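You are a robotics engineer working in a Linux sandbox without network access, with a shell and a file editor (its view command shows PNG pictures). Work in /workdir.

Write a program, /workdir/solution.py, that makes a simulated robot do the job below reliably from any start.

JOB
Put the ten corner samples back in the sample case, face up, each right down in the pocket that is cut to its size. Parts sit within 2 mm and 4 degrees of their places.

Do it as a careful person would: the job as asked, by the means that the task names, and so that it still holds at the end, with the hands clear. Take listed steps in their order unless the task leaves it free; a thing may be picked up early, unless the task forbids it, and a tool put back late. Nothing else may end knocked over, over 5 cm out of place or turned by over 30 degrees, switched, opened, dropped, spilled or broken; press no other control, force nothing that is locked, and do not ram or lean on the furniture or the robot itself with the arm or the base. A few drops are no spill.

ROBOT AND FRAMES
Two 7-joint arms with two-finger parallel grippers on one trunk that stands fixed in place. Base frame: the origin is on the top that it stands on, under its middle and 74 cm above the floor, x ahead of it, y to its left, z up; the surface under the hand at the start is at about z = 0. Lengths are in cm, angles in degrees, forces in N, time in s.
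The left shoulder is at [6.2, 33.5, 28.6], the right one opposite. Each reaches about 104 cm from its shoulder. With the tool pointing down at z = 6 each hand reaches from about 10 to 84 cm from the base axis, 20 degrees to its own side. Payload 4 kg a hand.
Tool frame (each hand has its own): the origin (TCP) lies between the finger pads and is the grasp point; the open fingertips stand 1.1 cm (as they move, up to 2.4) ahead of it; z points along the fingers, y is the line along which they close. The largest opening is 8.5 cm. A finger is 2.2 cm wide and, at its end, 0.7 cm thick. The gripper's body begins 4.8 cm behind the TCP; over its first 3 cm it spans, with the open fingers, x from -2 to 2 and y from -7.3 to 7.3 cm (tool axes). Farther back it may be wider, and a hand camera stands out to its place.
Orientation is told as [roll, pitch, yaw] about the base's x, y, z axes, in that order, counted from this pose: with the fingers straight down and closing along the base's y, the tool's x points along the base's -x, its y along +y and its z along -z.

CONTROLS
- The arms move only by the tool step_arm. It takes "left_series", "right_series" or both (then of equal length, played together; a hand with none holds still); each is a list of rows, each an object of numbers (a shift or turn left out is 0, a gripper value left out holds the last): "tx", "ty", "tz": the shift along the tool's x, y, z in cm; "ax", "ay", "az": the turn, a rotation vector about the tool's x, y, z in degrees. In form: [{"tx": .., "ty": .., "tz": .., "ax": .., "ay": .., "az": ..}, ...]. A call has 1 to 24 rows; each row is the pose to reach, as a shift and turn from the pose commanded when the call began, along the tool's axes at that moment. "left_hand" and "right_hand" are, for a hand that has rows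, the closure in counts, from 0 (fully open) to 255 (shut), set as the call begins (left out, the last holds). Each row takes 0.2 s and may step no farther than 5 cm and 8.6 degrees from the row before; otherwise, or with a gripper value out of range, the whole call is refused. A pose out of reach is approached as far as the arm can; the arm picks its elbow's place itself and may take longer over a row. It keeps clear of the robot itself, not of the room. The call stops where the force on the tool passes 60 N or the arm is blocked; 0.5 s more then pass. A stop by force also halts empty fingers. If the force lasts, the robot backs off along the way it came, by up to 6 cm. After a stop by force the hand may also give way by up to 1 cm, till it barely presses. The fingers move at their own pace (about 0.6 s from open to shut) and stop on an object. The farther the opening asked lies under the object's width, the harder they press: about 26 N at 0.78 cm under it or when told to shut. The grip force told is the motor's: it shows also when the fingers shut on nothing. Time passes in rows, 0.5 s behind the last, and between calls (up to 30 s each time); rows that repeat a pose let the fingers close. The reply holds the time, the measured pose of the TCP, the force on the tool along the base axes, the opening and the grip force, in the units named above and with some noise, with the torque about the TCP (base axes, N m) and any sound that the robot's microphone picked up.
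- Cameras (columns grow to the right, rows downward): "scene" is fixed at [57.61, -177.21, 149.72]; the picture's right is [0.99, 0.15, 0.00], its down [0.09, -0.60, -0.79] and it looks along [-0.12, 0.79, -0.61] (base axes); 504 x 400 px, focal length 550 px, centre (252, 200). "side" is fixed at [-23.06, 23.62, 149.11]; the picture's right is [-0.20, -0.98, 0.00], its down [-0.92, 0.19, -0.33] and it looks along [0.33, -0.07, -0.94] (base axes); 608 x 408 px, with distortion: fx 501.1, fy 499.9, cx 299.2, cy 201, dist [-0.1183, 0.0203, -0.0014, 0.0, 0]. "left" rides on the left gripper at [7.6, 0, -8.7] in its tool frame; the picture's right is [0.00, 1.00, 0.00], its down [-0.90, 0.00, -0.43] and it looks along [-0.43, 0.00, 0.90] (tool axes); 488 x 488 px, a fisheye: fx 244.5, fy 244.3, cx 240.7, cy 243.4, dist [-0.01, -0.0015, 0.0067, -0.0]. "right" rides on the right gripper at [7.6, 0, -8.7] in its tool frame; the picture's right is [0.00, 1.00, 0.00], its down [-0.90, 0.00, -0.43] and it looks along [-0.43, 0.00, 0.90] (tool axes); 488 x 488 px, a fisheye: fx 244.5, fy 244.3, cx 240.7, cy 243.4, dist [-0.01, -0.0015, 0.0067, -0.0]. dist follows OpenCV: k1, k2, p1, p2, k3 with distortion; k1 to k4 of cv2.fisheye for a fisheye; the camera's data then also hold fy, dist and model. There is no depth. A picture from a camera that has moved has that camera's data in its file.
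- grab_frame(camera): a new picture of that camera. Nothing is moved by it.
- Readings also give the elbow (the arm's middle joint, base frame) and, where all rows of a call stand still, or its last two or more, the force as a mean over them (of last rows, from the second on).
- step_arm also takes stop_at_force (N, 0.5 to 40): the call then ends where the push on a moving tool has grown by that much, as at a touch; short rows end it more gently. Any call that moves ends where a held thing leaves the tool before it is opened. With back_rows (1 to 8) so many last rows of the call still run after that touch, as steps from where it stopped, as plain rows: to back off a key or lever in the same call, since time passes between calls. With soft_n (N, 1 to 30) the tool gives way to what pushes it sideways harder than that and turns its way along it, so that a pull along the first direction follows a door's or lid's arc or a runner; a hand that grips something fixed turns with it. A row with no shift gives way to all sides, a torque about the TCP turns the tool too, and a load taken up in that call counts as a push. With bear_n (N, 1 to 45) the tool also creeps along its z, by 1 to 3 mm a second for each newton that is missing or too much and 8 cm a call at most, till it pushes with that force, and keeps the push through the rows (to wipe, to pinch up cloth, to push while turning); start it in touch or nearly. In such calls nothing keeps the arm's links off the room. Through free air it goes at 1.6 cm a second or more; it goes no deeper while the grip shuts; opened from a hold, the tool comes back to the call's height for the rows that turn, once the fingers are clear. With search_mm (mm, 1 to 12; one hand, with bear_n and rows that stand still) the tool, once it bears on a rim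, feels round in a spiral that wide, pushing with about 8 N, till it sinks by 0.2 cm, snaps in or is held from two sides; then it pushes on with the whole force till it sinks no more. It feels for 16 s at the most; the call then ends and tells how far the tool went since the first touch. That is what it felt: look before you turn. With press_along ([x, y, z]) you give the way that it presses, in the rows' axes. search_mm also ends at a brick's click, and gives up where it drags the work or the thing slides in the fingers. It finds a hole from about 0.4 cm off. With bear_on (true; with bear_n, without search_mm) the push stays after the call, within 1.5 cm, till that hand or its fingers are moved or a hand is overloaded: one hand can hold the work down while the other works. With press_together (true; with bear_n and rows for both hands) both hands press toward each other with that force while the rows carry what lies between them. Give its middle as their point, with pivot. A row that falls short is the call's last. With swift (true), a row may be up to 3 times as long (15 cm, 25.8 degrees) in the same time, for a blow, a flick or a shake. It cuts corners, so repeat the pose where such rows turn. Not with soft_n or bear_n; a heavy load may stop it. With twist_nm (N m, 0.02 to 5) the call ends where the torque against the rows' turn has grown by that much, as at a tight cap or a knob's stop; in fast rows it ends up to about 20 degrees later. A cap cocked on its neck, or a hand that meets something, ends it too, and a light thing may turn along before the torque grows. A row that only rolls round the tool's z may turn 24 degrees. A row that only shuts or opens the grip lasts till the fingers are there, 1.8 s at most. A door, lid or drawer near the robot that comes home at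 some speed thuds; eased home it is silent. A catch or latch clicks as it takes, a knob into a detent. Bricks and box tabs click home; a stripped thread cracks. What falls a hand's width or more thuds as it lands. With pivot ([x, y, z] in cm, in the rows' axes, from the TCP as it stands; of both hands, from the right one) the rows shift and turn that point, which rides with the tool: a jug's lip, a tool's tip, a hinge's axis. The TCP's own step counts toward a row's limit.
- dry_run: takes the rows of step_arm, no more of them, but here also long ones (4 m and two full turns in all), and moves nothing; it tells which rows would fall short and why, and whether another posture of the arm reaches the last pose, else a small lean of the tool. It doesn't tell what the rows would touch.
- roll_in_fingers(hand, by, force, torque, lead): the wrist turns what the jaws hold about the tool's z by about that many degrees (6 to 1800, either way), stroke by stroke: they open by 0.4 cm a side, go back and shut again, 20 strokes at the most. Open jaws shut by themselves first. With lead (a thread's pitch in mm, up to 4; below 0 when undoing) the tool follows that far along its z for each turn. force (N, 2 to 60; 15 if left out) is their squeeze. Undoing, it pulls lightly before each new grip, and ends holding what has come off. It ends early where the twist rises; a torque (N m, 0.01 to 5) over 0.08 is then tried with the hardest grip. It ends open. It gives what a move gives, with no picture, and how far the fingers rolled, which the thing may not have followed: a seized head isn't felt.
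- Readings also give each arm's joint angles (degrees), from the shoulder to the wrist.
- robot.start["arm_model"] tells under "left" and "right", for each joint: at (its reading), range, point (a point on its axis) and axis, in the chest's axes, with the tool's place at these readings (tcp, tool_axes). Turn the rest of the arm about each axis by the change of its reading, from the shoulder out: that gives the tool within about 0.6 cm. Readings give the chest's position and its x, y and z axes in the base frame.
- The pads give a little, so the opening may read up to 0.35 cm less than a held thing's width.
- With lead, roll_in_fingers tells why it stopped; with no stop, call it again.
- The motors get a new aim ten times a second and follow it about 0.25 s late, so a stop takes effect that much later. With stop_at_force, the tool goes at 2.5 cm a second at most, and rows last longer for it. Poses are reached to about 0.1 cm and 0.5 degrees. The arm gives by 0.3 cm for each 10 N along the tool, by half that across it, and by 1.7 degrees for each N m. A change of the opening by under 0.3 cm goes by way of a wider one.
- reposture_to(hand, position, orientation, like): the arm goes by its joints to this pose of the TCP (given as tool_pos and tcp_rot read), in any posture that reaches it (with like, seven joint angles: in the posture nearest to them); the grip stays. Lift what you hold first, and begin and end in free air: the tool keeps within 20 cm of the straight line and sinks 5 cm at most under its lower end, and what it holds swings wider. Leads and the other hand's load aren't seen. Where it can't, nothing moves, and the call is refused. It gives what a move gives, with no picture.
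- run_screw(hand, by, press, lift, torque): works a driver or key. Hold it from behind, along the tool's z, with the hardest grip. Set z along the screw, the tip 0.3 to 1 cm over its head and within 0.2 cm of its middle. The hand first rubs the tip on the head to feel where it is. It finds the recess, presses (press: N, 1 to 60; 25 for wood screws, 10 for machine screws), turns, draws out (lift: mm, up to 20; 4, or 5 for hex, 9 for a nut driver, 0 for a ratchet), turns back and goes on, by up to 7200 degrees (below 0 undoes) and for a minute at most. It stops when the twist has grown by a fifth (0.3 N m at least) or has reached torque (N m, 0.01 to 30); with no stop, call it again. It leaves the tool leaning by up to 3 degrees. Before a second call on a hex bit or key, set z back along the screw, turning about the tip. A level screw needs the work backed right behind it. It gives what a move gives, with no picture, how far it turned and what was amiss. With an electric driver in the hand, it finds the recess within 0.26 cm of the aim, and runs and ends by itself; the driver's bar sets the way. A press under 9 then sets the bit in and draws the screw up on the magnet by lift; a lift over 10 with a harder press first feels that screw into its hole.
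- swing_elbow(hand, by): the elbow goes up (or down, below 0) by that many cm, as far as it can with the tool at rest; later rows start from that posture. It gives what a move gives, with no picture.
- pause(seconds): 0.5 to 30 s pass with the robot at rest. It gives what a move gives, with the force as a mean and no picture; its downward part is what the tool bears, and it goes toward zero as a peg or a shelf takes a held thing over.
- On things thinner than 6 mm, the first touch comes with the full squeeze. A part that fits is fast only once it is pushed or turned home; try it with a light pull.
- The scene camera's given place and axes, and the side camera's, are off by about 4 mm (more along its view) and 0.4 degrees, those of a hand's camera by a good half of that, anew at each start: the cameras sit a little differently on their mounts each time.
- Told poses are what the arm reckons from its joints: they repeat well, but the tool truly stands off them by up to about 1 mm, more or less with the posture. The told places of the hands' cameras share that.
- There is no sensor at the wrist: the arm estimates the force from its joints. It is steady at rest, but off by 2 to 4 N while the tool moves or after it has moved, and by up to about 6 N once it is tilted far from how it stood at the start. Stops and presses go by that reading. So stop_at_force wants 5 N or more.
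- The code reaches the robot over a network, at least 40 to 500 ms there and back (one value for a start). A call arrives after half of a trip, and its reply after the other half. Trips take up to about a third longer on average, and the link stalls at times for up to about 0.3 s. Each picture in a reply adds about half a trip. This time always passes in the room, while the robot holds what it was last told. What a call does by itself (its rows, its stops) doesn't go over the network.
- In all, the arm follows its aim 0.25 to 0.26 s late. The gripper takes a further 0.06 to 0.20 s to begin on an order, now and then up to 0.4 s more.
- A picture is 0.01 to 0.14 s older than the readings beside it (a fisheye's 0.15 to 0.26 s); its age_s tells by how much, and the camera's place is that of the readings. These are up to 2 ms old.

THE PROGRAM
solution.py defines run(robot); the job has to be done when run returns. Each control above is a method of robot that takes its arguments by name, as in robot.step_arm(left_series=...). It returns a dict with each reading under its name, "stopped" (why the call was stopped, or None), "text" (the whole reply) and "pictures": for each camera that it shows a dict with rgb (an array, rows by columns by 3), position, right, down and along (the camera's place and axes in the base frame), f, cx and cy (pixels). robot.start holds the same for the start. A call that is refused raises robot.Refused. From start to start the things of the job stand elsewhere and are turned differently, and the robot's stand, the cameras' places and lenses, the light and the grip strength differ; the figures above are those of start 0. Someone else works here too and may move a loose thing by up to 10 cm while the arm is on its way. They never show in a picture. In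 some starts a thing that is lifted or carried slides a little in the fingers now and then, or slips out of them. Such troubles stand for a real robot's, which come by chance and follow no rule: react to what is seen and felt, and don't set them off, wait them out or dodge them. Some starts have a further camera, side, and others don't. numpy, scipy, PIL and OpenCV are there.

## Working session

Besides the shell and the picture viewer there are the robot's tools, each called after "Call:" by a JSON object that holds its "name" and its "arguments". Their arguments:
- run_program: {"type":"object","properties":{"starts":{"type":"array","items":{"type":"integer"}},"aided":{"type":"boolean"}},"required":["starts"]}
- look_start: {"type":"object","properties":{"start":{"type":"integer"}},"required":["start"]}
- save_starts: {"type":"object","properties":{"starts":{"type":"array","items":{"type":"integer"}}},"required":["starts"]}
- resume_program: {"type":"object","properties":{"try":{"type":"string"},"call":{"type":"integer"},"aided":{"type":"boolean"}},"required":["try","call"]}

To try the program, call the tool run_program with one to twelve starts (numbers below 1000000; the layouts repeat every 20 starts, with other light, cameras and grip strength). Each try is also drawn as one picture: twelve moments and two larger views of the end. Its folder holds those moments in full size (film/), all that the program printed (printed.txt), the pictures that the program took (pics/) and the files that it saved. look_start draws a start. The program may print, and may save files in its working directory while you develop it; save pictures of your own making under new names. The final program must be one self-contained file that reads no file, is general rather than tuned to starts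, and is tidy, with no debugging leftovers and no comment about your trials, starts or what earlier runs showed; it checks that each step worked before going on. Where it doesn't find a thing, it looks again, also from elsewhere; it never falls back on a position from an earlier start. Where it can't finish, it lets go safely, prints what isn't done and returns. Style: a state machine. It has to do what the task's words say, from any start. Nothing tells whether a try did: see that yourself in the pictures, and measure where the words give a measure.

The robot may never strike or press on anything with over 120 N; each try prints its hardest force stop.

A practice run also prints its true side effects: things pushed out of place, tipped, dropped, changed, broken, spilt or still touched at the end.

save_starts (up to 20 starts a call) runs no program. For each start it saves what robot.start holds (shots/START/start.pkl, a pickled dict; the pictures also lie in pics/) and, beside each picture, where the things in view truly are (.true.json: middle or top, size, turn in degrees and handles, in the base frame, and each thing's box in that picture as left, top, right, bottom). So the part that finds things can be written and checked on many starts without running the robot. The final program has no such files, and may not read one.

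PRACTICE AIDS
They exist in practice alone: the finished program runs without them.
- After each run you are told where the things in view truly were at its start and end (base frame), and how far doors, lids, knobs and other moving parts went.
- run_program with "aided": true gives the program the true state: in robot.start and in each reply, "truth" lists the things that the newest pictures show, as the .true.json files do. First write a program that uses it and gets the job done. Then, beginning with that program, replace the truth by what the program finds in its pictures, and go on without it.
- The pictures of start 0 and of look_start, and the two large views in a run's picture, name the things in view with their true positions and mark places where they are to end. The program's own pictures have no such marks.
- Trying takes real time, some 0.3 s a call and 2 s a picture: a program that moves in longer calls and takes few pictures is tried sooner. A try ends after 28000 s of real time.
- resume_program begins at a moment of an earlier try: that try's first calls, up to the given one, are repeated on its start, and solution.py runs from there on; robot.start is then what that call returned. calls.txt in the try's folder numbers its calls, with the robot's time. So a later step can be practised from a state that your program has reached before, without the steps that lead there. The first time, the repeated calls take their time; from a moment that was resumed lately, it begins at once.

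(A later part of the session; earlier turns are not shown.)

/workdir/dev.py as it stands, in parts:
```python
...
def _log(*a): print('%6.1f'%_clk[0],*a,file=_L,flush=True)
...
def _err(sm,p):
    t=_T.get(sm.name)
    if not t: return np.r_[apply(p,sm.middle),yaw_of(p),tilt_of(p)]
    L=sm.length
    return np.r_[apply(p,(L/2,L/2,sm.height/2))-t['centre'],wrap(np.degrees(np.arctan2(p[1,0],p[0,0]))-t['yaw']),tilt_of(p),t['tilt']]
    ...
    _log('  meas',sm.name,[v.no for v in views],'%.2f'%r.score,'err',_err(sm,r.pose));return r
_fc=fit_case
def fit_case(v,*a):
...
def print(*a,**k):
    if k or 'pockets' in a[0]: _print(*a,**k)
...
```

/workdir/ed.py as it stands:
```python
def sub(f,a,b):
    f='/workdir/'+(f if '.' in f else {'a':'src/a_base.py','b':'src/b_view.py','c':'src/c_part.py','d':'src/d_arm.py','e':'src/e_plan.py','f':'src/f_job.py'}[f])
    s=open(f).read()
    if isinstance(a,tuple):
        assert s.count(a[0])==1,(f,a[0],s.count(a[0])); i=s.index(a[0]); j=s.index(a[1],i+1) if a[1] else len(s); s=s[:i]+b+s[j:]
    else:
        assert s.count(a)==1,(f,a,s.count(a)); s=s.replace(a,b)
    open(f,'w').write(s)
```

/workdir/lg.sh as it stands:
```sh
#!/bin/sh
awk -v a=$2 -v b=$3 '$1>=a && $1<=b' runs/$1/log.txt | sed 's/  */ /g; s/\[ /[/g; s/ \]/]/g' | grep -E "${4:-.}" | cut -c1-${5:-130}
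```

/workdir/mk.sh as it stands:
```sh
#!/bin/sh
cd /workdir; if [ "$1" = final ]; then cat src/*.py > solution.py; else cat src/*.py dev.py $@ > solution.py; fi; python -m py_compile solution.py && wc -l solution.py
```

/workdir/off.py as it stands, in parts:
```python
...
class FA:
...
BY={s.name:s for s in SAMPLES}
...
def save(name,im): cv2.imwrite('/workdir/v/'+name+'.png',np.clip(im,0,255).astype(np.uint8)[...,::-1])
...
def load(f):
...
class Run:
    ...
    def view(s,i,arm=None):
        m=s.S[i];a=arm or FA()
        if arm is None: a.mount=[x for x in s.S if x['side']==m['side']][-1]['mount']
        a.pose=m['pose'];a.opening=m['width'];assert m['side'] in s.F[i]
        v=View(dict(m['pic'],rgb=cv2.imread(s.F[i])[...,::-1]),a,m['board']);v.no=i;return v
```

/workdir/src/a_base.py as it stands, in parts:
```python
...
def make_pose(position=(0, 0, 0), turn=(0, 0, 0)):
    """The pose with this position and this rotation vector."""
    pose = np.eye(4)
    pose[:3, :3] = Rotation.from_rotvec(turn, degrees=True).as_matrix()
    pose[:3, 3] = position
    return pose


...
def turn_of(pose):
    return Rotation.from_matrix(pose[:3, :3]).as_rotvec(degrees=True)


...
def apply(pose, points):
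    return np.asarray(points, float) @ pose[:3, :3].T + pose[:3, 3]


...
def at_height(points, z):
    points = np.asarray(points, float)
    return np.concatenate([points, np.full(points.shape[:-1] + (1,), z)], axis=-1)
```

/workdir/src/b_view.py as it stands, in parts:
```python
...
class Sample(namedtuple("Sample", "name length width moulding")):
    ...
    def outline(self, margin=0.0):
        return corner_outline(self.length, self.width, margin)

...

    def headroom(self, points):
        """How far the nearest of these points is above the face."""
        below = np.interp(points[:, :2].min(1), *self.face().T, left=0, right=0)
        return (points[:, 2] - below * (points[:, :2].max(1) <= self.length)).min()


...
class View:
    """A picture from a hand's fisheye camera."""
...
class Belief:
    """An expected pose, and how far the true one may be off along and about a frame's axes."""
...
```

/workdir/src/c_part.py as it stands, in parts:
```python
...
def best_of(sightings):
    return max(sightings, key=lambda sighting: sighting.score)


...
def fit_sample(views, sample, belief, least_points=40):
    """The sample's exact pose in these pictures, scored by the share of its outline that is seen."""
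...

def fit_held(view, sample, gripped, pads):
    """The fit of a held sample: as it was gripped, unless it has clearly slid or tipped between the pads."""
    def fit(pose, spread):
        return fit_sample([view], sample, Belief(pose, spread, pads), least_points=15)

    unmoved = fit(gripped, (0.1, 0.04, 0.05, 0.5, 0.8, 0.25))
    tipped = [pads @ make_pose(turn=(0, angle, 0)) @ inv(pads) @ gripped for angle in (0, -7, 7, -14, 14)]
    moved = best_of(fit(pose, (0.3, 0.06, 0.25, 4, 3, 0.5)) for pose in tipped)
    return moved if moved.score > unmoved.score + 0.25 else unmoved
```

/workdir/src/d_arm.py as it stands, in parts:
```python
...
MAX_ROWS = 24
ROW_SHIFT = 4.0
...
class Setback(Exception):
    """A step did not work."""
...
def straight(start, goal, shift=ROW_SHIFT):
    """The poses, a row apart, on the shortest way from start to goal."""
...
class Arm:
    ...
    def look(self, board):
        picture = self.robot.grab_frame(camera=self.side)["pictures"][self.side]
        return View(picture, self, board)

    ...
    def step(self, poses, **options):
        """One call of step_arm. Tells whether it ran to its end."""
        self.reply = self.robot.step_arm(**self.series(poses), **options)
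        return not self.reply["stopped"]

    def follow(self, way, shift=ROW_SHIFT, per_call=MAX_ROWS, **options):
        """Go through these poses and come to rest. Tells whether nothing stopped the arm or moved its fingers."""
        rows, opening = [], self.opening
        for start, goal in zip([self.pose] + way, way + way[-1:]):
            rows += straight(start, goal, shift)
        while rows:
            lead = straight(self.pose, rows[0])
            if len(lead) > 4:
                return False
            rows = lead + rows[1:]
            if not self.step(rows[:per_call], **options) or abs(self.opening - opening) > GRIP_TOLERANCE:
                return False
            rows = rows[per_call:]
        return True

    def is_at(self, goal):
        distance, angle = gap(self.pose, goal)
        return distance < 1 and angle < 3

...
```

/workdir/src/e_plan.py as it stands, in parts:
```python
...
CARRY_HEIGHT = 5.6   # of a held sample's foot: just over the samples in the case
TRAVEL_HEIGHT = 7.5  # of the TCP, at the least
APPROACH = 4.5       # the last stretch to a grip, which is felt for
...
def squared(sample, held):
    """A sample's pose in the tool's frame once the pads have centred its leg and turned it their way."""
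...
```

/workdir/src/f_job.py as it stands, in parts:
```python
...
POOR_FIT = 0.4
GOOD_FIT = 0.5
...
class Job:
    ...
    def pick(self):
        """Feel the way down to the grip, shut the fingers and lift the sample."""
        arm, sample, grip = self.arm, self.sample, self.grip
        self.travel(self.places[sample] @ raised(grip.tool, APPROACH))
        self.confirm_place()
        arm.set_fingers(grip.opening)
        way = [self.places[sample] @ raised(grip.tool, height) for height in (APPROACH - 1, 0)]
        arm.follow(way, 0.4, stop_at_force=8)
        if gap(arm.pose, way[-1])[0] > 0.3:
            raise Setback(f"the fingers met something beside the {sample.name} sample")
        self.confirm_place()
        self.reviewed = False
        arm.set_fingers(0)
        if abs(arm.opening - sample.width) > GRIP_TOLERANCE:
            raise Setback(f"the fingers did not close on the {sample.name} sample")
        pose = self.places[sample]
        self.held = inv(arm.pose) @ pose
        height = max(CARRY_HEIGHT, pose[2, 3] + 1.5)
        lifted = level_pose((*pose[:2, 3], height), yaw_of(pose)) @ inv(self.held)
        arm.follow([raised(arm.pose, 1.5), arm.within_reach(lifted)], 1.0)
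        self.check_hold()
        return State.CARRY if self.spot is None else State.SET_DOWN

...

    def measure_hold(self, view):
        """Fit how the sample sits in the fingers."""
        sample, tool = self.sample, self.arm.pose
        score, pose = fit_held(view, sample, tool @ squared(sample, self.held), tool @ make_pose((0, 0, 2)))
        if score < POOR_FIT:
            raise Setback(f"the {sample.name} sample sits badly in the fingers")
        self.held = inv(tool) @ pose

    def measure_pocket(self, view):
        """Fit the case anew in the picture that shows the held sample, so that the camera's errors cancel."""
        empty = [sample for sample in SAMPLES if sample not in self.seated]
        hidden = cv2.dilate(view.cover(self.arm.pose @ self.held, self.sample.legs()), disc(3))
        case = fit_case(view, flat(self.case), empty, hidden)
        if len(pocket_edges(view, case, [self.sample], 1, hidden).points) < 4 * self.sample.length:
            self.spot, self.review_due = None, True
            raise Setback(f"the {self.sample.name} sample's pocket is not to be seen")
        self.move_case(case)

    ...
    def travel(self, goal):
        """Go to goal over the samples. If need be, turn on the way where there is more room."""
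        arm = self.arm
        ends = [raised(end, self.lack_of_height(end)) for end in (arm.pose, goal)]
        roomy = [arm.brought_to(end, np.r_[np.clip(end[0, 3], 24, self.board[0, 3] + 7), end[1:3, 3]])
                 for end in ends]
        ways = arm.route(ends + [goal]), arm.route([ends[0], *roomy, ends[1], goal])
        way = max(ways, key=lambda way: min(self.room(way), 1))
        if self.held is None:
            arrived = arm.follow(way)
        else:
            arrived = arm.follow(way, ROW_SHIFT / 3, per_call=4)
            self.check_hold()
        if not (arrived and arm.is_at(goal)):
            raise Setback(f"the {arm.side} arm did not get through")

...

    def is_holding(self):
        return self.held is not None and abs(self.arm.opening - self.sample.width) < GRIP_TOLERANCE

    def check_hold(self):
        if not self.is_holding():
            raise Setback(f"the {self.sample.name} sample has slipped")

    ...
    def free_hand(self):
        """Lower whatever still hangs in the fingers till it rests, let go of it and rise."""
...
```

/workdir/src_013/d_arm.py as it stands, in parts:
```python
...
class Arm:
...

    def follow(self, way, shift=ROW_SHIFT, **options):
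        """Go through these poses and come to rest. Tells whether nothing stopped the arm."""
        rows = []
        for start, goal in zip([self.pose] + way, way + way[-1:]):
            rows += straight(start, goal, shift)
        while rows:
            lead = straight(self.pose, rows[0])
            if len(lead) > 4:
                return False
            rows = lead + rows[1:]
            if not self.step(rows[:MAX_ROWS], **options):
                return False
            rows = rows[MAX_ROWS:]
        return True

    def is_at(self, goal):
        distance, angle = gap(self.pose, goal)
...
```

Call:
{"name": "run_program", "arguments": {"starts": [40,26,8,11,12,13,18], "aided": true}}

```text
start 40: the program ran to its end; ended at 1050 s after 511 calls; force stops 0; side effects: none; picture: runs/014_start40/film.png
truly, at the start (base frame, cm): gilt corner sample middle [29.3, -21.5, 2.0], turned 45.0 degrees; walnut corner sample middle [43.5, 28.7, 1.9], turned -71.0 degrees; black corner sample middle [35.2, 44.1, 2.0], turned 82.0 degrees; oak corner sample middle [38.5, -35.0, 1.8], turned -45.0 degrees; silver corner sample middle [21.0, 53.1, 0.9], turned 19.0 degrees; red corner sample middle [29.3, 25.7, 1.9], turned -135.0 degrees; white corner sample middle [44.8, -21.6, 1.8], turned 73.0 degrees; blue corner sample middle [50.4, -36.6, 1.8], turned -79.0 degrees; green corner sample middle [48.9, 46.0, 2.0], turned 3.0 degrees; cherry corner sample middle [7.2, -18.8, 1.1], turned 170.0 degrees; sample case middle [37.5, 2.0, 1.8], turned -90.0 degrees; cream work board middle [37.5, 2.0, 0.5], turned -90.0 degrees; sample case leaflet middle [65.1, 2.6, 13.3], turned -91.0 degrees
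truly, at the end (base frame, cm): gilt corner sample middle [43.0, 11.0, 3.0], turned -135.0 degrees; walnut corner sample middle [43.1, 4.6, 2.9], turned -135.0 degrees; black corner sample middle [43.1, -1.2, 3.0], turned -135.0 degrees; oak corner sample middle [43.1, -6.6, 2.8], turned -135.0 degrees; silver corner sample middle [43.1, -11.5, 2.8], turned -135.0 degrees; red corner sample middle [30.7, 12.1, 2.9], turned -135.0 degrees; white corner sample middle [30.8, 6.0, 2.8], turned -135.0 degrees; blue corner sample middle [30.7, 0.4, 2.8], turned -136.0 degrees; green corner sample middle [30.7, -4.7, 3.0], turned -135.0 degrees; cherry corner sample middle [30.7, -9.2, 3.0], turned -135.0 degrees
All samples are in their pockets.

start 26: the program ran to its end; ended at 901 s after 524 calls; force stops 0; side effects: none; picture: runs/014_start26/film.png
truly, at the start (base frame, cm): gilt corner sample middle [29.3, -26.5, 2.0], turned 45.0 degrees; walnut corner sample middle [42.5, 20.5, 1.9], turned -135.0 degrees; black corner sample middle [38.5, 34.0, 2.0], turned -45.0 degrees; oak corner sample middle [38.5, -40.0, 1.8], turned -45.0 degrees; silver corner sample middle [24.9, 38.6, 1.4], turned -81.0 degrees; red corner sample middle [29.3, 20.7, 1.9], turned -135.0 degrees; white corner sample middle [43.6, -26.0, 1.8], turned 78.0 degrees; blue corner sample middle [53.7, -46.6, 1.8], turned 14.0 degrees; green corner sample middle [50.9, 33.8, 2.0], turned -148.0 degrees; cherry corner sample middle [22.8, -42.2, 2.0], turned -70.0 degrees; sample case leaflet middle [64.5, -3.0, 13.3], turned -90.0 degrees; sample case middle [37.5, -3.0, 1.8], turned -90.0 degrees; cream work board middle [37.5, -3.0, 0.5], turned -90.0 degrees
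truly, at the end (base frame, cm): gilt corner sample middle [43.0, 6.0, 3.0], turned -135.0 degrees; walnut corner sample middle [43.1, -0.4, 2.9], turned -135.0 degrees; black corner sample middle [43.1, -6.2, 3.0], turned -135.0 degrees; oak corner sample middle [43.2, -11.6, 2.8], turned -135.0 degrees; silver corner sample middle [43.1, -16.5, 2.8], turned -135.0 degrees; red corner sample middle [30.8, 7.1, 2.9], turned -135.0 degrees; white corner sample middle [30.7, 1.1, 2.8], turned -135.0 degrees; blue corner sample middle [30.7, -4.5, 2.8], turned -135.0 degrees; green corner sample middle [30.8, -9.7, 3.0], turned -135.0 degrees; cherry corner sample middle [30.7, -14.3, 3.0], turned -135.0 degrees; sketchbook middle [27.0, 88.0, 14.7], turned -2.0 degrees
truly, parts that move: screw press platen slides from 0 (shut) to 60 (open) mm: 0 at the start, 0 to 0 on the way, 0 at the end
All samples are in their pockets.

start 8: the program ran to its end; ended at 933 s after 528 calls; force stops 0; side effects: none; picture: runs/014_start8/film.png
truly, at the start (base frame, cm): gilt corner sample middle [29.3, -26.5, 2.0], turned 45.0 degrees; walnut corner sample middle [42.5, 20.5, 1.9], turned -135.0 degrees; black corner sample middle [38.5, 34.0, 2.0], turned -45.0 degrees; oak corner sample middle [38.5, -40.0, 1.8], turned -45.0 degrees; silver corner sample middle [23.3, 39.8, 1.9], turned -48.0 degrees; red corner sample middle [23.4, 25.8, 1.9], turned -116.0 degrees; white corner sample middle [42.5, -26.7, 1.8], turned 45.0 degrees; blue corner sample middle [49.5, -40.0, 1.8], turned -45.0 degrees; green corner sample middle [54.0, 37.7, 2.0], turned -81.0 degrees; cherry corner sample middle [23.4, -42.9, 2.0], turned 65.0 degrees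; sample case leaflet middle [64.5, -3.0, 13.3], turned -90.0 degrees; sample case middle [37.5, -3.0, 1.8], turned -90.0 degrees; cream work board middle [37.5, -3.0, 0.5], turned -90.0 degrees
truly, at the end (base frame, cm): gilt corner sample middle [43.1, 6.0, 3.0], turned -135.0 degrees; walnut corner sample middle [43.1, -0.4, 2.9], turned -136.0 degrees; black corner sample middle [43.1, -6.2, 3.0], turned -135.0 degrees; oak corner sample middle [43.0, -11.6, 2.8], turned -135.0 degrees; silver corner sample middle [43.2, -16.5, 2.8], turned -135.0 degrees; red corner sample middle [30.7, 7.1, 2.9], turned -135.0 degrees; white corner sample middle [30.7, 1.0, 2.8], turned -135.0 degrees; blue corner sample middle [30.6, -4.5, 2.8], turned -135.0 degrees; green corner sample middle [30.7, -9.6, 3.0], turned -135.0 degrees; cherry corner sample middle [30.7, -14.2, 3.0], turned -135.0 degrees; sketchbook middle [27.0, 88.0, 14.7], turned -2.0 degrees
truly, parts that move: screw press platen slides from 0 (shut) to 60 (open) mm: 0 at the start, 0 to 0 on the way, 0 at the end
All samples are in their pockets.

start 11: the program ran to its end; ended at 883 s after 514 calls; force stops 0; side effects: none; picture: runs/014_start11/film.png
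truly, at the start (base frame, cm): gilt corner sample middle [29.3, -31.5, 2.0], turned 45.0 degrees; walnut corner sample middle [42.5, 15.5, 1.9], turned -135.0 degrees; black corner sample middle [38.5, 29.0, 2.0], turned -45.0 degrees; oak corner sample middle [38.5, -45.0, 1.8], turned -45.0 degrees; silver corner sample middle [22.5, 31.0, 1.8], turned 133.0 degrees; red corner sample middle [28.1, 17.2, 1.9], turned 169.0 degrees; white corner sample middle [42.5, -31.7, 1.8], turned 45.0 degrees; blue corner sample middle [51.5, -45.6, 1.8], turned 56.0 degrees; green corner sample middle [55.7, 23.4, 1.7], turned 40.0 degrees; cherry corner sample middle [25.7, -49.5, 2.0], turned -4.0 degrees; sample case leaflet middle [64.5, -8.0, 13.3], turned -90.0 degrees; sample case middle [37.5, -8.0, 1.8], turned -90.0 degrees; cream work board middle [37.5, -8.0, 0.5], turned -90.0 degrees
truly, at the end (base frame, cm): gilt corner sample middle [43.1, 1.0, 3.0], turned -135.0 degrees; walnut corner sample middle [43.1, -5.4, 2.9], turned -136.0 degrees; black corner sample middle [43.1, -11.2, 3.0], turned -135.0 degrees; oak corner sample middle [43.1, -16.6, 2.8], turned -135.0 degrees; silver corner sample middle [43.1, -21.5, 2.8], turned -135.0 degrees; red corner sample middle [30.7, 2.0, 2.9], turned -135.0 degrees; white corner sample middle [30.7, -4.0, 2.8], turned -135.0 degrees; blue corner sample middle [30.7, -9.6, 2.8], turned -135.0 degrees; green corner sample middle [30.8, -14.7, 3.0], turned -135.0 degrees; cherry corner sample middle [30.7, -19.3, 3.0], turned -135.0 degrees; sketchbook middle [27.0, 83.0, 14.7], turned -2.0 degrees; sample case middle [37.5, -8.0, 1.8], turned -90.0 degrees; cream work board middle [37.5, -8.0, 0.5], turned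 -90.0 degrees
truly, parts that move: screw press platen slides from 0 (shut) to 60 (open) mm: 0 at the start, 0 to 0 on the way, 0 at the end
All samples are in their pockets.

start 12: the program ran to its end; ended at 967 s after 536 calls; force stops 0; side effects: none; picture: runs/014_start12/film.png
truly, at the start (base frame, cm): gilt corner sample middle [29.3, -31.5, 2.0], turned 45.0 degrees; walnut corner sample middle [42.5, 15.5, 1.9], turned -135.0 degrees; black corner sample middle [38.5, 29.0, 2.0], turned -45.0 degrees; oak corner sample middle [39.0, -43.8, 1.8], turned 91.0 degrees; silver corner sample middle [25.7, 31.7, 1.8], turned -99.0 degrees; red corner sample middle [29.3, 15.7, 1.9], turned -135.0 degrees; white corner sample middle [45.1, -32.8, 1.8], turned 106.0 degrees; blue corner sample middle [50.8, -53.9, 1.4], turned -159.0 degrees; green corner sample middle [55.4, 32.1, 1.8], turned -142.0 degrees; cherry corner sample middle [23.1, -54.2, 1.6], turned -77.0 degrees; sample case middle [37.5, -8.0, 1.8], turned -90.0 degrees; cream work board middle [37.5, -8.0, 0.5], turned -90.0 degrees; sample case leaflet middle [64.5, -8.0, 13.3], turned -90.0 degrees
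truly, at the end (base frame, cm): gilt corner sample middle [43.1, 1.0, 3.0], turned -135.0 degrees; walnut corner sample middle [43.1, -5.4, 2.9], turned -135.0 degrees; black corner sample middle [43.1, -11.2, 3.0], turned -135.0 degrees; oak corner sample middle [43.1, -16.6, 2.8], turned -135.0 degrees; silver corner sample middle [43.1, -21.5, 2.8], turned -135.0 degrees; red corner sample middle [30.7, 2.2, 2.9], turned -135.0 degrees; white corner sample middle [30.7, -4.0, 2.8], turned -135.0 degrees; blue corner sample middle [30.7, -9.5, 2.8], turned -135.0 degrees; green corner sample middle [30.7, -14.6, 3.0], turned -134.0 degrees; cherry corner sample middle [30.7, -19.3, 3.0], turned -135.0 degrees; sketchbook middle [27.0, 83.0, 14.7], turned -2.0 degrees; sample case middle [37.5, -8.0, 1.8], turned -90.0 degrees; cream work board middle [37.5, -8.0, 0.5], turned -90.0 degrees
truly, parts that move: screw press platen slides from 0 (shut) to 60 (open) mm: 0 at the start, 0 to 0 on the way, 0 at the end
All samples are in their pockets.

start 13: the program ran to its end; ended at 981 s after 530 calls; force stops 0; side effects: none; picture: runs/014_start13/film.png
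truly, at the start (base frame, cm): gilt corner sample middle [29.3, -31.5, 2.0], turned 45.0 degrees; walnut corner sample middle [42.5, 15.5, 1.9], turned -135.0 degrees; black corner sample middle [35.8, 33.9, 2.0], turned -33.0 degrees; oak corner sample middle [38.5, -45.0, 1.8], turned -45.0 degrees; silver corner sample middle [10.6, 15.8, 0.9], turned 49.0 degrees; red corner sample middle [28.2, 17.5, 1.9], turned 5.0 degrees; white corner sample middle [42.5, -31.7, 1.8], turned 45.0 degrees; blue corner sample middle [51.7, -48.4, 1.8], turned 39.0 degrees; green corner sample middle [49.5, 29.0, 2.0], turned -45.0 degrees; cherry corner sample middle [23.6, -49.2, 2.0], turned -152.0 degrees; sample case leaflet middle [64.5, -8.0, 13.3], turned -90.0 degrees; sample case middle [37.5, -8.0, 1.8], turned -90.0 degrees; cream work board middle [37.5, -8.0, 0.5], turned -90.0 degrees
truly, at the end (base frame, cm): gilt corner sample middle [43.1, 1.0, 3.0], turned -135.0 degrees; walnut corner sample middle [43.1, -5.3, 2.9], turned -135.0 degrees; black corner sample middle [43.1, -11.2, 3.0], turned -135.0 degrees; oak corner sample middle [43.1, -16.6, 2.8], turned -135.0 degrees; silver corner sample middle [43.1, -21.5, 2.8], turned -135.0 degrees; red corner sample middle [30.7, 2.1, 2.9], turned -135.0 degrees; white corner sample middle [30.7, -3.9, 2.8], turned -135.0 degrees; blue corner sample middle [30.7, -9.5, 2.8], turned -135.0 degrees; green corner sample middle [30.7, -14.6, 3.0], turned -135.0 degrees; cherry corner sample middle [30.7, -19.2, 3.0], turned -135.0 degrees; sketchbook middle [27.0, 83.0, 14.7], turned -2.0 degrees; sample case middle [37.5, -8.0, 1.8], turned -90.0 degrees; cream work board middle [37.5, -8.0, 0.5], turned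 -90.0 degrees
All samples are in their pockets.

start 18: the program ran to its end; ended at 1129 s after 601 calls; force stops 0; side effects: none; picture: runs/014_start18/film.png
truly, at the start (base frame, cm): gilt corner sample middle [29.3, -36.5, 2.0], turned 45.0 degrees; walnut corner sample middle [42.5, 10.5, 1.9], turned -135.0 degrees; black corner sample middle [38.5, 24.0, 2.0], turned -45.0 degrees; oak corner sample middle [39.8, -52.4, 1.8], turned 1.0 degrees; silver corner sample middle [22.1, 26.1, 1.8], turned 88.0 degrees; red corner sample middle [29.3, 10.7, 1.9], turned -135.0 degrees; white corner sample middle [42.5, -36.7, 1.8], turned 45.0 degrees; blue corner sample middle [52.8, -41.7, 1.8], turned -1.0 degrees; green corner sample middle [55.2, 23.2, 1.6], turned 124.0 degrees; cherry corner sample middle [25.4, -54.3, 2.0], turned -27.0 degrees; sample case leaflet middle [64.5, -13.0, 13.3], turned -90.0 degrees; sample case middle [37.5, -13.0, 1.8], turned -90.0 degrees; cream work board middle [37.5, -13.0, 0.5], turned -90.0 degrees
truly, at the end (base frame, cm): gilt corner sample middle [42.4, -7.1, 3.0], turned -138.0 degrees; walnut corner sample middle [42.1, -13.4, 2.9], turned -138.0 degrees; black corner sample middle [41.9, -19.3, 3.0], turned -138.0 degrees; oak corner sample middle [41.6, -24.7, 2.8], turned -138.0 degrees; silver corner sample middle [41.4, -29.6, 2.8], turned -137.0 degrees; red corner sample middle [30.1, -5.4, 2.9], turned -138.0 degrees; white corner sample middle [29.8, -11.5, 2.8], turned -137.0 degrees; blue corner sample middle [29.6, -17.1, 2.8], turned -137.0 degrees; green corner sample middle [29.4, -22.2, 3.0], turned -137.0 degrees; cherry corner sample middle [29.0, -26.8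, 3.0], turned -138.0 degrees; sketchbook middle [27.0, 78.0, 14.7], turned -2.0 degrees; sample case middle [36.4, -15.9, 1.8], turned -93.0 degrees; cream work board middle [37.5, -13.0, 0.5], turned -90.0 degrees; screw press platen middle [57.0, 81.0, 23.4], slid to 0.0 (shut 0.0, open 6.0)
truly, parts that move: screw press platen slides from 0 (shut) to 60 (open) mm: 0 at the start, 0 to 0 on the way, 0 at the end
All samples are in their pockets.
```

```bash
cd /workdir && cp -r src src_014 && python sm.py 014
```

```text
== 014_start11 9 plain
 179 gilt r m0.95 g0/0 z0.39 z0.
 860 REVIEW end 882.8
== 014_start12 8 plain
 579 green l m0.97 g0/0 z0.5 z0.07
 667 oak r m0.87 g0/0 z0.37 z0.
 822 silver r m0.20 !is not where it seemed to be
 940 REVIEW end 966.6
== 014_start13 7 plain
 180 gilt r m0.94 g0/0 z0.34 z0.39 z0.39 z0.33 z0.03
 619 green l m0.82 g0/0 z0.44 z0.03
 795 cherry r m0.86 g0/12 z0.46 z-0.01
 951 REVIEW end 980.4
== 014_start18 7 plain
 165 red l m0.77 g0/0 z0.49 z0.04
 310 white r m0.99 g90/0 z0.29 z0.3 z0.65 z0.3 z0.65 z0.56 z0.23
 640 green l m0.94 g0/0 !has slipped
 680 green r m0.87 g0/0 !'s pocket is not to be seen
 734 REVIEW
 808 green r m1.00 g90/12 CASE[36.46, -15.89] z0.02
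1101 REVIEW end 1129.3
== 014_start26 9 plain
 262 white r m0.97 g0/0 z0.5 z0.03
 859 REVIEW ?black end 901.1
== 014_start40 6 plain
 191 gilt r m0.90 g90/12 z0.32 z0.03
 473 blue r m0.90 g0/0 z0.53 z0.05
 561 black l m0.73 g0/0 z0.47 z0.02
 821 cherry l m0.88 g0/0 z0.48 z-0.03
 996 REVIEW ?black end 1050.0
== 014_start8 9 plain
 322 walnut l m0.91 !needs a closer look
 717 cherry r m0.97 g0/12 z0.43 z0.04
 794 silver l m0.70 g-90/18 RELAY
 910 REVIEW end 932.8
```

```bash
cd /workdir && ./lg.sh 014_start18 648 700 'step|STOP|[A-Z]{4}|spot|meas' 170; python - <<'EOF'
import pickle
S=pickle.load(open('/workdir/runs/014_start18/meta.pkl','rb'))
for i,m in enumerate(S):
    if 600<m['clock']<740: print(i,m['clock'],m['tag'],m['truth']['sample case']['centre'],m['truth']['green']['centre'],m['truth']['green']['tilt'],m['truth']['green']['yaw'])
EOF
grep -n "" runs/014_start18/calls.txt | awk '$2>655 && $2<672' | cut -c1-100
```

```text
 651.8 step 12 [58. 25.3 7.6] off 0.03 0.39 F [-1.0, 4.8, 0.4] w 8.51 [3 46 -3 82 -4 56 53]
 653.6 step 1 left_hand=129 [57.9 25.3 7.6] off 0.01 0.00 F [-0.3, 4.1, 0.9] w 4.22 [3 46 -3 82 -4 56 53]
 656.9 step 13 stop_at_force=8 [57.5 25. 3.2] off 0.05 0.15 F [-0.8, 0.7, 0.0] w 4.22 [4 50 -3 84 -4 51 53]
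 659.0 step 1 left_hand=255 [57.5 25. 3.2] off 0.05 0.14 F [-0.5, 0.3, 0.2] w 1.76 [4 50 -3 84 -4 51 53]
 661.0 step 7 [57.1 24.6 8.7] off 0.08 0.16 F [-0.7, 1.9, -0.3] w 1.76 [10 41 0 90 0 48 47]
 661.0 CARRY green left
 662.5 step 4 [55. 21.4 8.7] off 0.05 0.33 F [-1.6, 3.2, 0.9] w 1.76 [15 40 2 94 -1 46 37]
 663.9 step 4 [52.1 17.2 8.7] off 0.07 0.11 F [-0.6, 2.1, 0.9] w 1.76 [22 38 5 97 -3 45 24]
 665.3 step 4 [49.4 12.8 8.8] off 0.09 0.45 F [0.5, 3.5, 1.2] w 1.76 [31 37 9 98 -7 44 13]
 666.8 step 4 [46.7 8.9 8.8] off 0.37 0.91 F [0.3, 8.1, 3.7] w 1.76 [39 37 12 99 -8 45 -2]
 668.1 STOP stopped in row 4 (left hand): the held thing left the tool; the commanded pose is now the 
 668.1 step 4 [44.6 5.7 8.6] off 1.66 3.62 F [-0.2, 2.9, 0.9] w 0.0 [44 37 12 99 -10 44 -9]
 668.1 RECOVER green left
 669.0 step 1 [44.7 5.8 8.6] off 0.10 0.00 F [-0.5, 2.6, 0.7] w 0.0 [43 37 12 99 -10 44 -9]
 670.2 step 3 [44.6 5.8 10.] off 0.06 0.00 F [-0.3, 1.7, 1.2] w 0.0 [44 36 13 99 -10 46 -9]
 670.2 CHOOSE green left
 670.2 SEARCH green left
 674.7 step 19 [44.6 5.8 20.9] off 0.08 0.16 F [-1.9, 2.9, 0.2] w 0.0 [23 28 -18 89 10 64 92]
 674.7 spot green 63 0.96 [0.11 0.06 0. 2. 0. 0.]
 674.7 CHOOSE green left
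 680.2 step 14 [36.1 46. 24.1] off 0.09 0.26 F [-0.6, 2.3, 0.8] w 0.0 [-17 7 7 112 -1 61 91]
 680.2 MEASURE green right
 681.6 step 1 right_hand=0 [36.1 -46. 24.] off 0.01 0.10 F [1.3, 1.4, -0.3] w 8.51 [-30 8 -7 112 1 61 89]
 685.5 step 16 [48.5 -1.1 10.] off 0.08 0.23 F [-0.1, 0.9, 1.2] w 8.51 [20 46 -29 84 24 56 90]
 687.5 step 6 [49. 8.2 10.] off 0.09 0.23 F [2.2, 1.8, -2.1] w 8.51 [31 53 -28 68 24 64 86]
 687.5 meas green [64, 65] 0.87 err [0.14 -0.03 -0.2 0.42 7.67 0.]
 687.5 PLAN green right
 687.5 grip cost 0.01 yaw 0 lean 0 open 2.5 [3.65 0.88 3.09] spot None
 687.5 PICK green right
 694.8 step 24 [43.2 7.5 8.4] off 0.03 0.30 F [0.1, 2.5, 0.3] w 8.51 [58 42 13 90 -6 42 -50]
 695.6 step 1 [43.2 7.6 8.4] off 0.09 0.23 F [-0.1, 1.0, -0.9] w 8.51 [58 42 13 90 -6 43 -50]
 697.8 step 1 right_hand=129 [43.3 7.6 8.4] off 0.03 0.00 F [0.1, 0.5, -1.2] w 4.16 [58 42 13 90 -6 43 -50]
57 602.0 carry [37.5, -13.0, 1.8] [55.2, 23.2, 1.6] 8 124.0
58 618.2 insert [37.5, -13.0, 1.8] [55.2, 23.2, 1.6] 8 124.0
59 644.8 measure [37.5, -13.0, 1.8] [55.2, 23.2, 1.6] 8 124.0
60 646.9 measure [37.5, -13.0, 1.8] [55.2, 23.2, 1.6] 8 124.0
61 651.8 pick [37.5, -13.0, 1.8] [55.2, 23.2, 1.6] 8 124.0
62 656.9 pick [37.5, -13.0, 1.8] [55.2, 23.2, 1.6] 8 124.0
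63 674.7 search [36.4, -15.9, 1.8] [43.7, 5.0, 2.0] 0 174.0
64 685.5 measure [36.4, -15.9, 1.8] [43.7, 5.0, 2.0] 0 174.0
65 687.5 measure [36.4, -15.9, 1.8] [43.7, 5.0, 2.0] 0 174.0
66 695.6 pick [36.4, -15.9, 1.8] [43.7, 5.0, 2.0] 0 174.0
67 701.1 pick [36.4, -15.9, 1.8] [43.7, 5.0, 2.0] 0 174.0
68 716.6 carry [36.4, -15.9, 1.8] [28.3, -24.8, 6.7] 1 -135.0
339:339 656.9 s step_arm
340:340 657.0 s grab_frame
341:341 659.0 s step_arm
342:342 661.0 s step_arm
343:343 662.5 s step_arm
344:344 663.9 s step_arm
345:345 665.3 s step_arm
346:346 666.8 s step_arm
347:347 668.1 s step_arm
348:348 669.0 s step_arm
349:349 670.2 s step_arm
```

```bash
cd /workdir && cat > solution.py <<'EOF'
def run(robot):
    for cam in ("left", "scene"):
        r = robot.grab_frame(camera=cam)
        print([(t["name"], t["centre"], t["tilt"], t["yaw"], t["foot_top_z"]) for t in r["truth"] if "green" in t["name"] or t["name"] == "sample case"])
EOF
```

```text
(no output)
```

Call:
{"name": "resume_program", "arguments": {"try": "014_start18", "call": 345, "aided": true}}

```text
start 18: the program ran to its end; ended at 666 s after 2 calls; force stops 0; side effects: cs green is still touched; picture: runs/015_start18/film.png
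truly, at the start (base frame, cm): gilt corner sample middle [29.3, -36.5, 2.0], turned 45.0 degrees; walnut corner sample middle [42.5, 10.5, 1.9], turned -135.0 degrees; black corner sample middle [38.5, 24.0, 2.0], turned -45.0 degrees; oak corner sample middle [39.8, -52.4, 1.8], turned 1.0 degrees; silver corner sample middle [22.1, 26.1, 1.8], turned 88.0 degrees; red corner sample middle [29.3, 10.7, 1.9], turned -135.0 degrees; white corner sample middle [42.5, -36.7, 1.8], turned 45.0 degrees; blue corner sample middle [52.8, -41.7, 1.8], turned -1.0 degrees; green corner sample middle [55.2, 23.2, 1.6], turned 124.0 degrees; cherry corner sample middle [25.4, -54.3, 2.0], turned -27.0 degrees; sample case leaflet middle [64.5, -13.0, 13.3], turned -90.0 degrees; sample case middle [37.5, -13.0, 1.8], turned -90.0 degrees; cream work board middle [37.5, -13.0, 0.5], turned -90.0 degrees
truly, at the end (base frame, cm): gilt corner sample middle [43.1, -4.0, 3.0], turned -136.0 degrees; walnut corner sample middle [43.1, -10.4, 2.9], turned -135.0 degrees; black corner sample middle [43.1, -16.2, 3.0], turned -135.0 degrees; oak corner sample middle [39.8, -52.4, 1.8], turned 1.0 degrees; silver corner sample middle [22.1, 26.1, 1.8], turned 88.0 degrees; red corner sample middle [30.7, -2.8, 2.9], turned -135.0 degrees; white corner sample middle [30.7, -9.0, 2.8], turned -134.0 degrees; blue corner sample middle [30.7, -14.6, 2.8], turned -135.0 degrees; green corner sample middle [47.9, 10.7, 5.2], turned 153.0 degrees; cherry corner sample middle [25.4, -54.3, 2.0], turned -27.0 degrees; sample case middle [37.5, -13.0, 1.8], turned -90.0 degrees; sample case leaflet middle [64.5, -13.0, 13.3], turned -90.0 degrees; cream work board middle [37.5, -13.0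, 0.5], turned -90.0 degrees
truly, parts that move: screw press platen slides from 0 (shut) to 60 (open) mm: 0 at the start, 0 to 0 on the way, 0 at the end
[('green corner sample', [47.9, 10.7, 5.2], 40, 153.0, [1.7, 8.7]), ('sample case', [37.5, -13.0, 1.8], 0, -90.0, [0.9, 2.6])]
[('green corner sample', [47.9, 10.7, 5.2], 40, 153.0, [1.7, 8.7]), ('sample case', [37.5, -13.0, 1.8], 0, -90.0, [0.9, 2.6])]
```

```bash
cd /workdir && ./mk.sh final && ls runs/015_start18/pics
```

```text
1484 solution.py
392_left.json
392_left.png
393_scene.json
393_scene.png
```

```bash
cd /workdir && python - <<'EOF'
from off import *
R=Run('014_start18')
a=cv2.imread('runs/015_start18/pics/392_left.png')[...,::-1]
b=R.view(62).rgb
save('a',np.hstack([b,a]))
EOF
./lg.sh 014_start18 640 660 'fit|meas|grip' 170
```

```text
 646.9 meas green [59, 60] 0.94 err [-0.09 -0.01 -0.14 -0.11 7.34 8.]
 646.9 grip cost 0.01 yaw 0 lean 0 open 2.5 [3.65 0.88 3.09] spot None
 651.8 fit green [59, 60, 61] 0.90 err [-0.12 -0.01 -0.11 0.03 6.43 8.] chg [0.02 0.03 0.07] [-1.05 0.49 0.08]
 651.8 fit green [59, 60, 61] 0.90 err [-0.12 -0.01 -0.09 -0.06 7.04 8.] chg [0.03 0.04 0.02] [-1.15 1.03 -0.13]
 651.8 fit green [61] 0.89 err [-0.16 0.01 -0.09 -0.1 6.63 8.] chg [0.04 0.02 0.] [-0.38 -0.25 -0.01]
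 656.9 fit green [59, 60, 61, 62] 0.83 err [-0.11 0. -0.01 0.17 8. 8.] chg [0.01 -0.01 0.05] [1.02 -0.49 0.29]
 656.9 fit green [59, 60, 61, 62] 0.84 err [-0.11 0. -0.01 0.13 8.13 8.] chg [0.01 0.01 0.06] [0.01 0.36 -0.05]
 656.9 fit green [62] 0.86 err [-0.1 0.01 0.05 0.19 8.28 8.] chg [0.01 -0.01 0.02] [0.16 -0.35 0.11]
```

View /workdir/v/a.png

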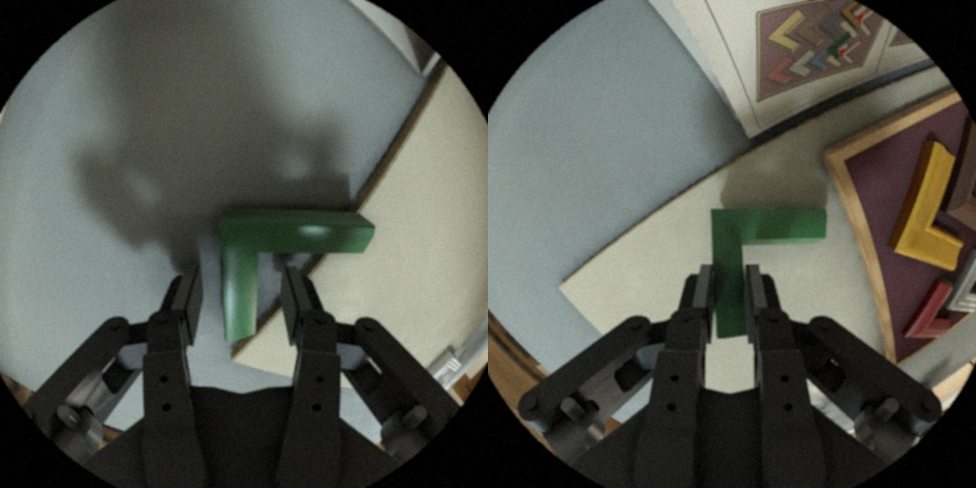

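```bash
cd /workdir && cat runs/015_start18/pics/392_left.json | tr -d '\n ' | cut -c1-500; echo; cat > t23.py <<'EOF'
from off import *
import json
R=Run('014_start18');m=R.S[62];sm=BY['green']
j=json.load(open('runs/015_start18/pics/392_left.json'))
a=FA();a.mount=m['mount'];a.opening=1.76
v0=R.view(62)
pic=dict(m['pic'],**{k:j[k] for k in('position','right','down','along')},rgb=cv2.imread('runs/015_start18/pics/392_left.png')[...,::-1])
a.pose=m['pose'];v=View(pic,a,m['board']);a.pose=v.told@inv(v0.told)@m['pose'];v=View(pic,a,m['board'])
tool=a.pose;g=tool@squared(sm,inv(m['pose'])@m['places']['green']);pads=tool@make_pose((0,0,2))
t=time.time();print(fit_sample([v],sm,Belief(g,(0.1, 0.04, 0.05, 0.5, 0.8, 0.25),pads),15).score,time.time()-t)
for an in (0,-7,7,-14,14,-24,24,-36,36,-48,-60):
  for sp in ((0.3,0.06,0.25,4,3,0.5),(0.4,0.06,0.4,4,5,1)):
    s,p=fit_sample([v],sm,Belief(pads@make_pose(turn=(0,an,0))@inv(pads)@g,sp,pads),15);dd=inv(pads)@p@inv(g)@pads
    print(an,'%.2f'%s,dd[:3,3],turn_of(dd),'%.1f'%apply(p,at_height(sm.outline(),0))[:,2].min(),end=' | ')
  print()
EOF
OMP_NUM_THREADS=1 python t23.py
```

```text
{"position":[55.66,8.8,17.58],"right":[-0.5247,-0.8513,-0.0046],"down":[-0.7727,0.474,0.4221],"along":[-0.3571,0.2251,-0.9066],"f":244.5,"cx":240.7,"cy":243.4,"fy":244.3,"dist":[-0.01,-0.0015,0.0067,-0.0],"model":"fisheye","age_s":0.197}

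0.375 0.1426858901977539
0 0.74 [-0.11  0.03  0.55] [  2.96 -11.5   -0.32] 4.1 | 0 0.73 [-0.14  0.07  0.62] [  3.14 -11.63  -0.34] 4.0 | 
-7 0.71 [-0.11  0.06  0.55] [  3.9  -11.64  -0.2 ] 4.0 | -7 0.73 [-0.14  0.07  0.62] [  3.04 -11.82  -0.36] 4.0 | 
7 0.70 [-0.14  0.04  0.6 ] [  3.62 -10.29  -0.15] 4.1 | 7 0.71 [-0.14  0.07  0.63] [  3.29 -11.35  -0.32] 4.0 | 
-14 0.71 [-0.12  0.07  0.57] [  3.49 -12.13  -0.3 ] 4.0 | -14 0.73 [-0.14  0.07  0.63] [  2.93 -12.    -0.39] 4.0 | 
14 0.44 [ 0.2   0.12 -0.47] [4.79 9.9  0.72] 5.5 | 14 0.74 [-0.13  0.01  0.6 ] [  1.   -11.91  -0.88] 4.2 | 
-24 0.54 [-0.09  0.06  0.76] [ -1.26 -18.52   0.04] 3.8 | -24 0.73 [-0.14  0.08  0.64] [  2.77 -12.26  -0.45] 4.0 | 
24 0.30 [0.28 0.05 0.14] [ 5.24 22.61  1.45] 4.2 | 24 0.47 [ 0.16  0.12 -0.38] [ 2.13  8.77 -0.11] 5.5 | 
-36 0.98 [-0.36  0.03  1.3 ] [  5.81 -38.92  -1.57] 1.7 | -36 0.96 [-0.37  0.04  1.32] [  6.02 -38.78  -1.51] 1.6 | 
36 0.33 [ 0.69 -0.    0.2 ] [ 3.37 35.09  0.94] 3.6 | 36 0.31 [0.56 0.03 0.27] [ 5.14 32.22  2.  ] 3.6 | 
-48 0.98 [-0.34  0.02  1.27] [  5.15 -40.46  -1.91] 1.7 | -48 0.98 [-0.36  0.03  1.31] [  5.58 -39.22  -1.65] 1.7 | 
-60 0.65 [0.18 0.07 0.55] [  4.75 -55.75  -2.53] 2.0 | -60 0.98 [-0.36  0.02  1.3 ] [  5.21 -39.84  -1.82] 1.7 | 
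```

```bash
cd /workdir && python - <<'EOF'
from ed import sub
sub('d',('    def follow','    def is_at'),'''    def follow(self, way, shift=ROW_SHIFT, **options):
        """Go through these poses and come to rest. Tells whether nothing stopped the arm."""
        rows = []
        for start, goal in zip([self.pose] + way, way + way[-1:]):
            rows += straight(start, goal, shift)
        while rows:
            lead = straight(self.pose, rows[0])
            if len(lead) > 4:
                return False
            rows = lead + rows[1:]
            if not self.step(rows[:MAX_ROWS], **options):
                return False
            rows = rows[MAX_ROWS:]
        return True

''')
sub('c',('def fit_held',None),'''def fit_held(view, sample, tool, held):
    """The fit of a held sample: where it was in the tool's frame, unless it has clearly slid between the pads."""
    def fit(angle, spread):
        tipped = pads @ make_pose(turn=(0, angle, 0)) @ inv(pads) @ tool @ held
        return fit_sample([view], sample, Belief(tipped, spread, pads), least_points=15)

    pads = tool @ make_pose((0, 0, 2))
    unmoved = fit(0, (0.1, 0.04, 0.05, 0.5, 0.8, 0.25))
    clearly_better = unmoved.score + 0.25
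    if clearly_better >= 1:
        return unmoved
    moved = best_of(fit(angle, (0.4, 0.06, 0.4, 4, 5, 0.7)) for angle in (0, -12, 12, -26, 26, -42, 42))
    return moved if moved.score > clearly_better else unmoved


''')
sub('b','''    def headroom''','''    def lowest(self, pose):
        """The height of its lowest point at this pose."""
        return apply(pose, at_height(self.outline(), 0))[:, 2].min()

    def headroom''')
sub('f',('    def measure_hold','    def measure_pocket'),'''    def measure_hold(self, view):
        """Fit how the sample sits in the fingers."""
        score, pose = fit_held(view, self.sample, self.arm.pose, self.held)
        if score < POOR_FIT:
            raise Setback(f"the {self.sample.name} sample sits badly in the fingers")
        self.held = inv(self.arm.pose) @ pose

''')
sub('f','''        self.held = inv(arm.pose) @ pose
        height''','''        self.held = squared(sample, inv(arm.pose) @ pose)
        height''')
sub('f',('''        if self.held is None:
            arrived''','''    def is_holding'''),'''        arrived = arm.follow(way) if self.held is None else all(self.carry_to(pose) for pose in way)
        if not (arrived and arm.is_at(goal)):
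            raise Setback(f"the {arm.side} arm did not get through")

    def carry_to(self, pose):
        """Take the sample a short way. If it then hangs so low that it could catch on things, put it down at once."""
        arm, sample = self.arm, self.sample
        arrived = arm.follow([pose], ROW_SHIFT / 3)
        self.check_hold()
        score, seen = fit_held(arm.look(self.board), sample, arm.pose, self.held)
        if score > GOOD_FIT and sample.lowest(seen) < sample.lowest(arm.pose @ self.held) - MAX_SAG:
            self.free_hand()
            raise Setback(f"the {sample.name} sample was sliding out of the fingers")
        return arrived

    def lack_of_height(self, tool):
        """How far the tool must rise from this pose to pass over the samples."""
        if self.held is None:
            return max(0, TRAVEL_HEIGHT - tool[2, 3])
        return max(0, CARRY_HEIGHT - self.sample.lowest(tool @ self.held))

''')
sub('e','''TRAVEL_HEIGHT =''','''MAX_SAG = 1.3        # by which it may hang lower than that
TRAVEL_HEIGHT =''')
sub('dev.py','''_fc=fit_case''','''_fh=fit_held
def fit_held(v,sm,tool,held):
    _q[0]=1;r=_fh(v,sm,tool,held);_q[0]=0;t=_T.get(sm.name)
    _log('  held',sm.name,v.no,'%.2f'%r.score,'sag %.2f'%(sm.lowest(tool@held)-sm.lowest(r.pose)),'true %.2f'%(sm.lowest(tool@held)-t['foot_top_z'][0]) if t else '','err',_err(sm,r.pose));return r
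_fc=fit_case''')
EOF
./mk.sh && awk 'length>120' src/*.py
```

```text
1597 solution.py
```

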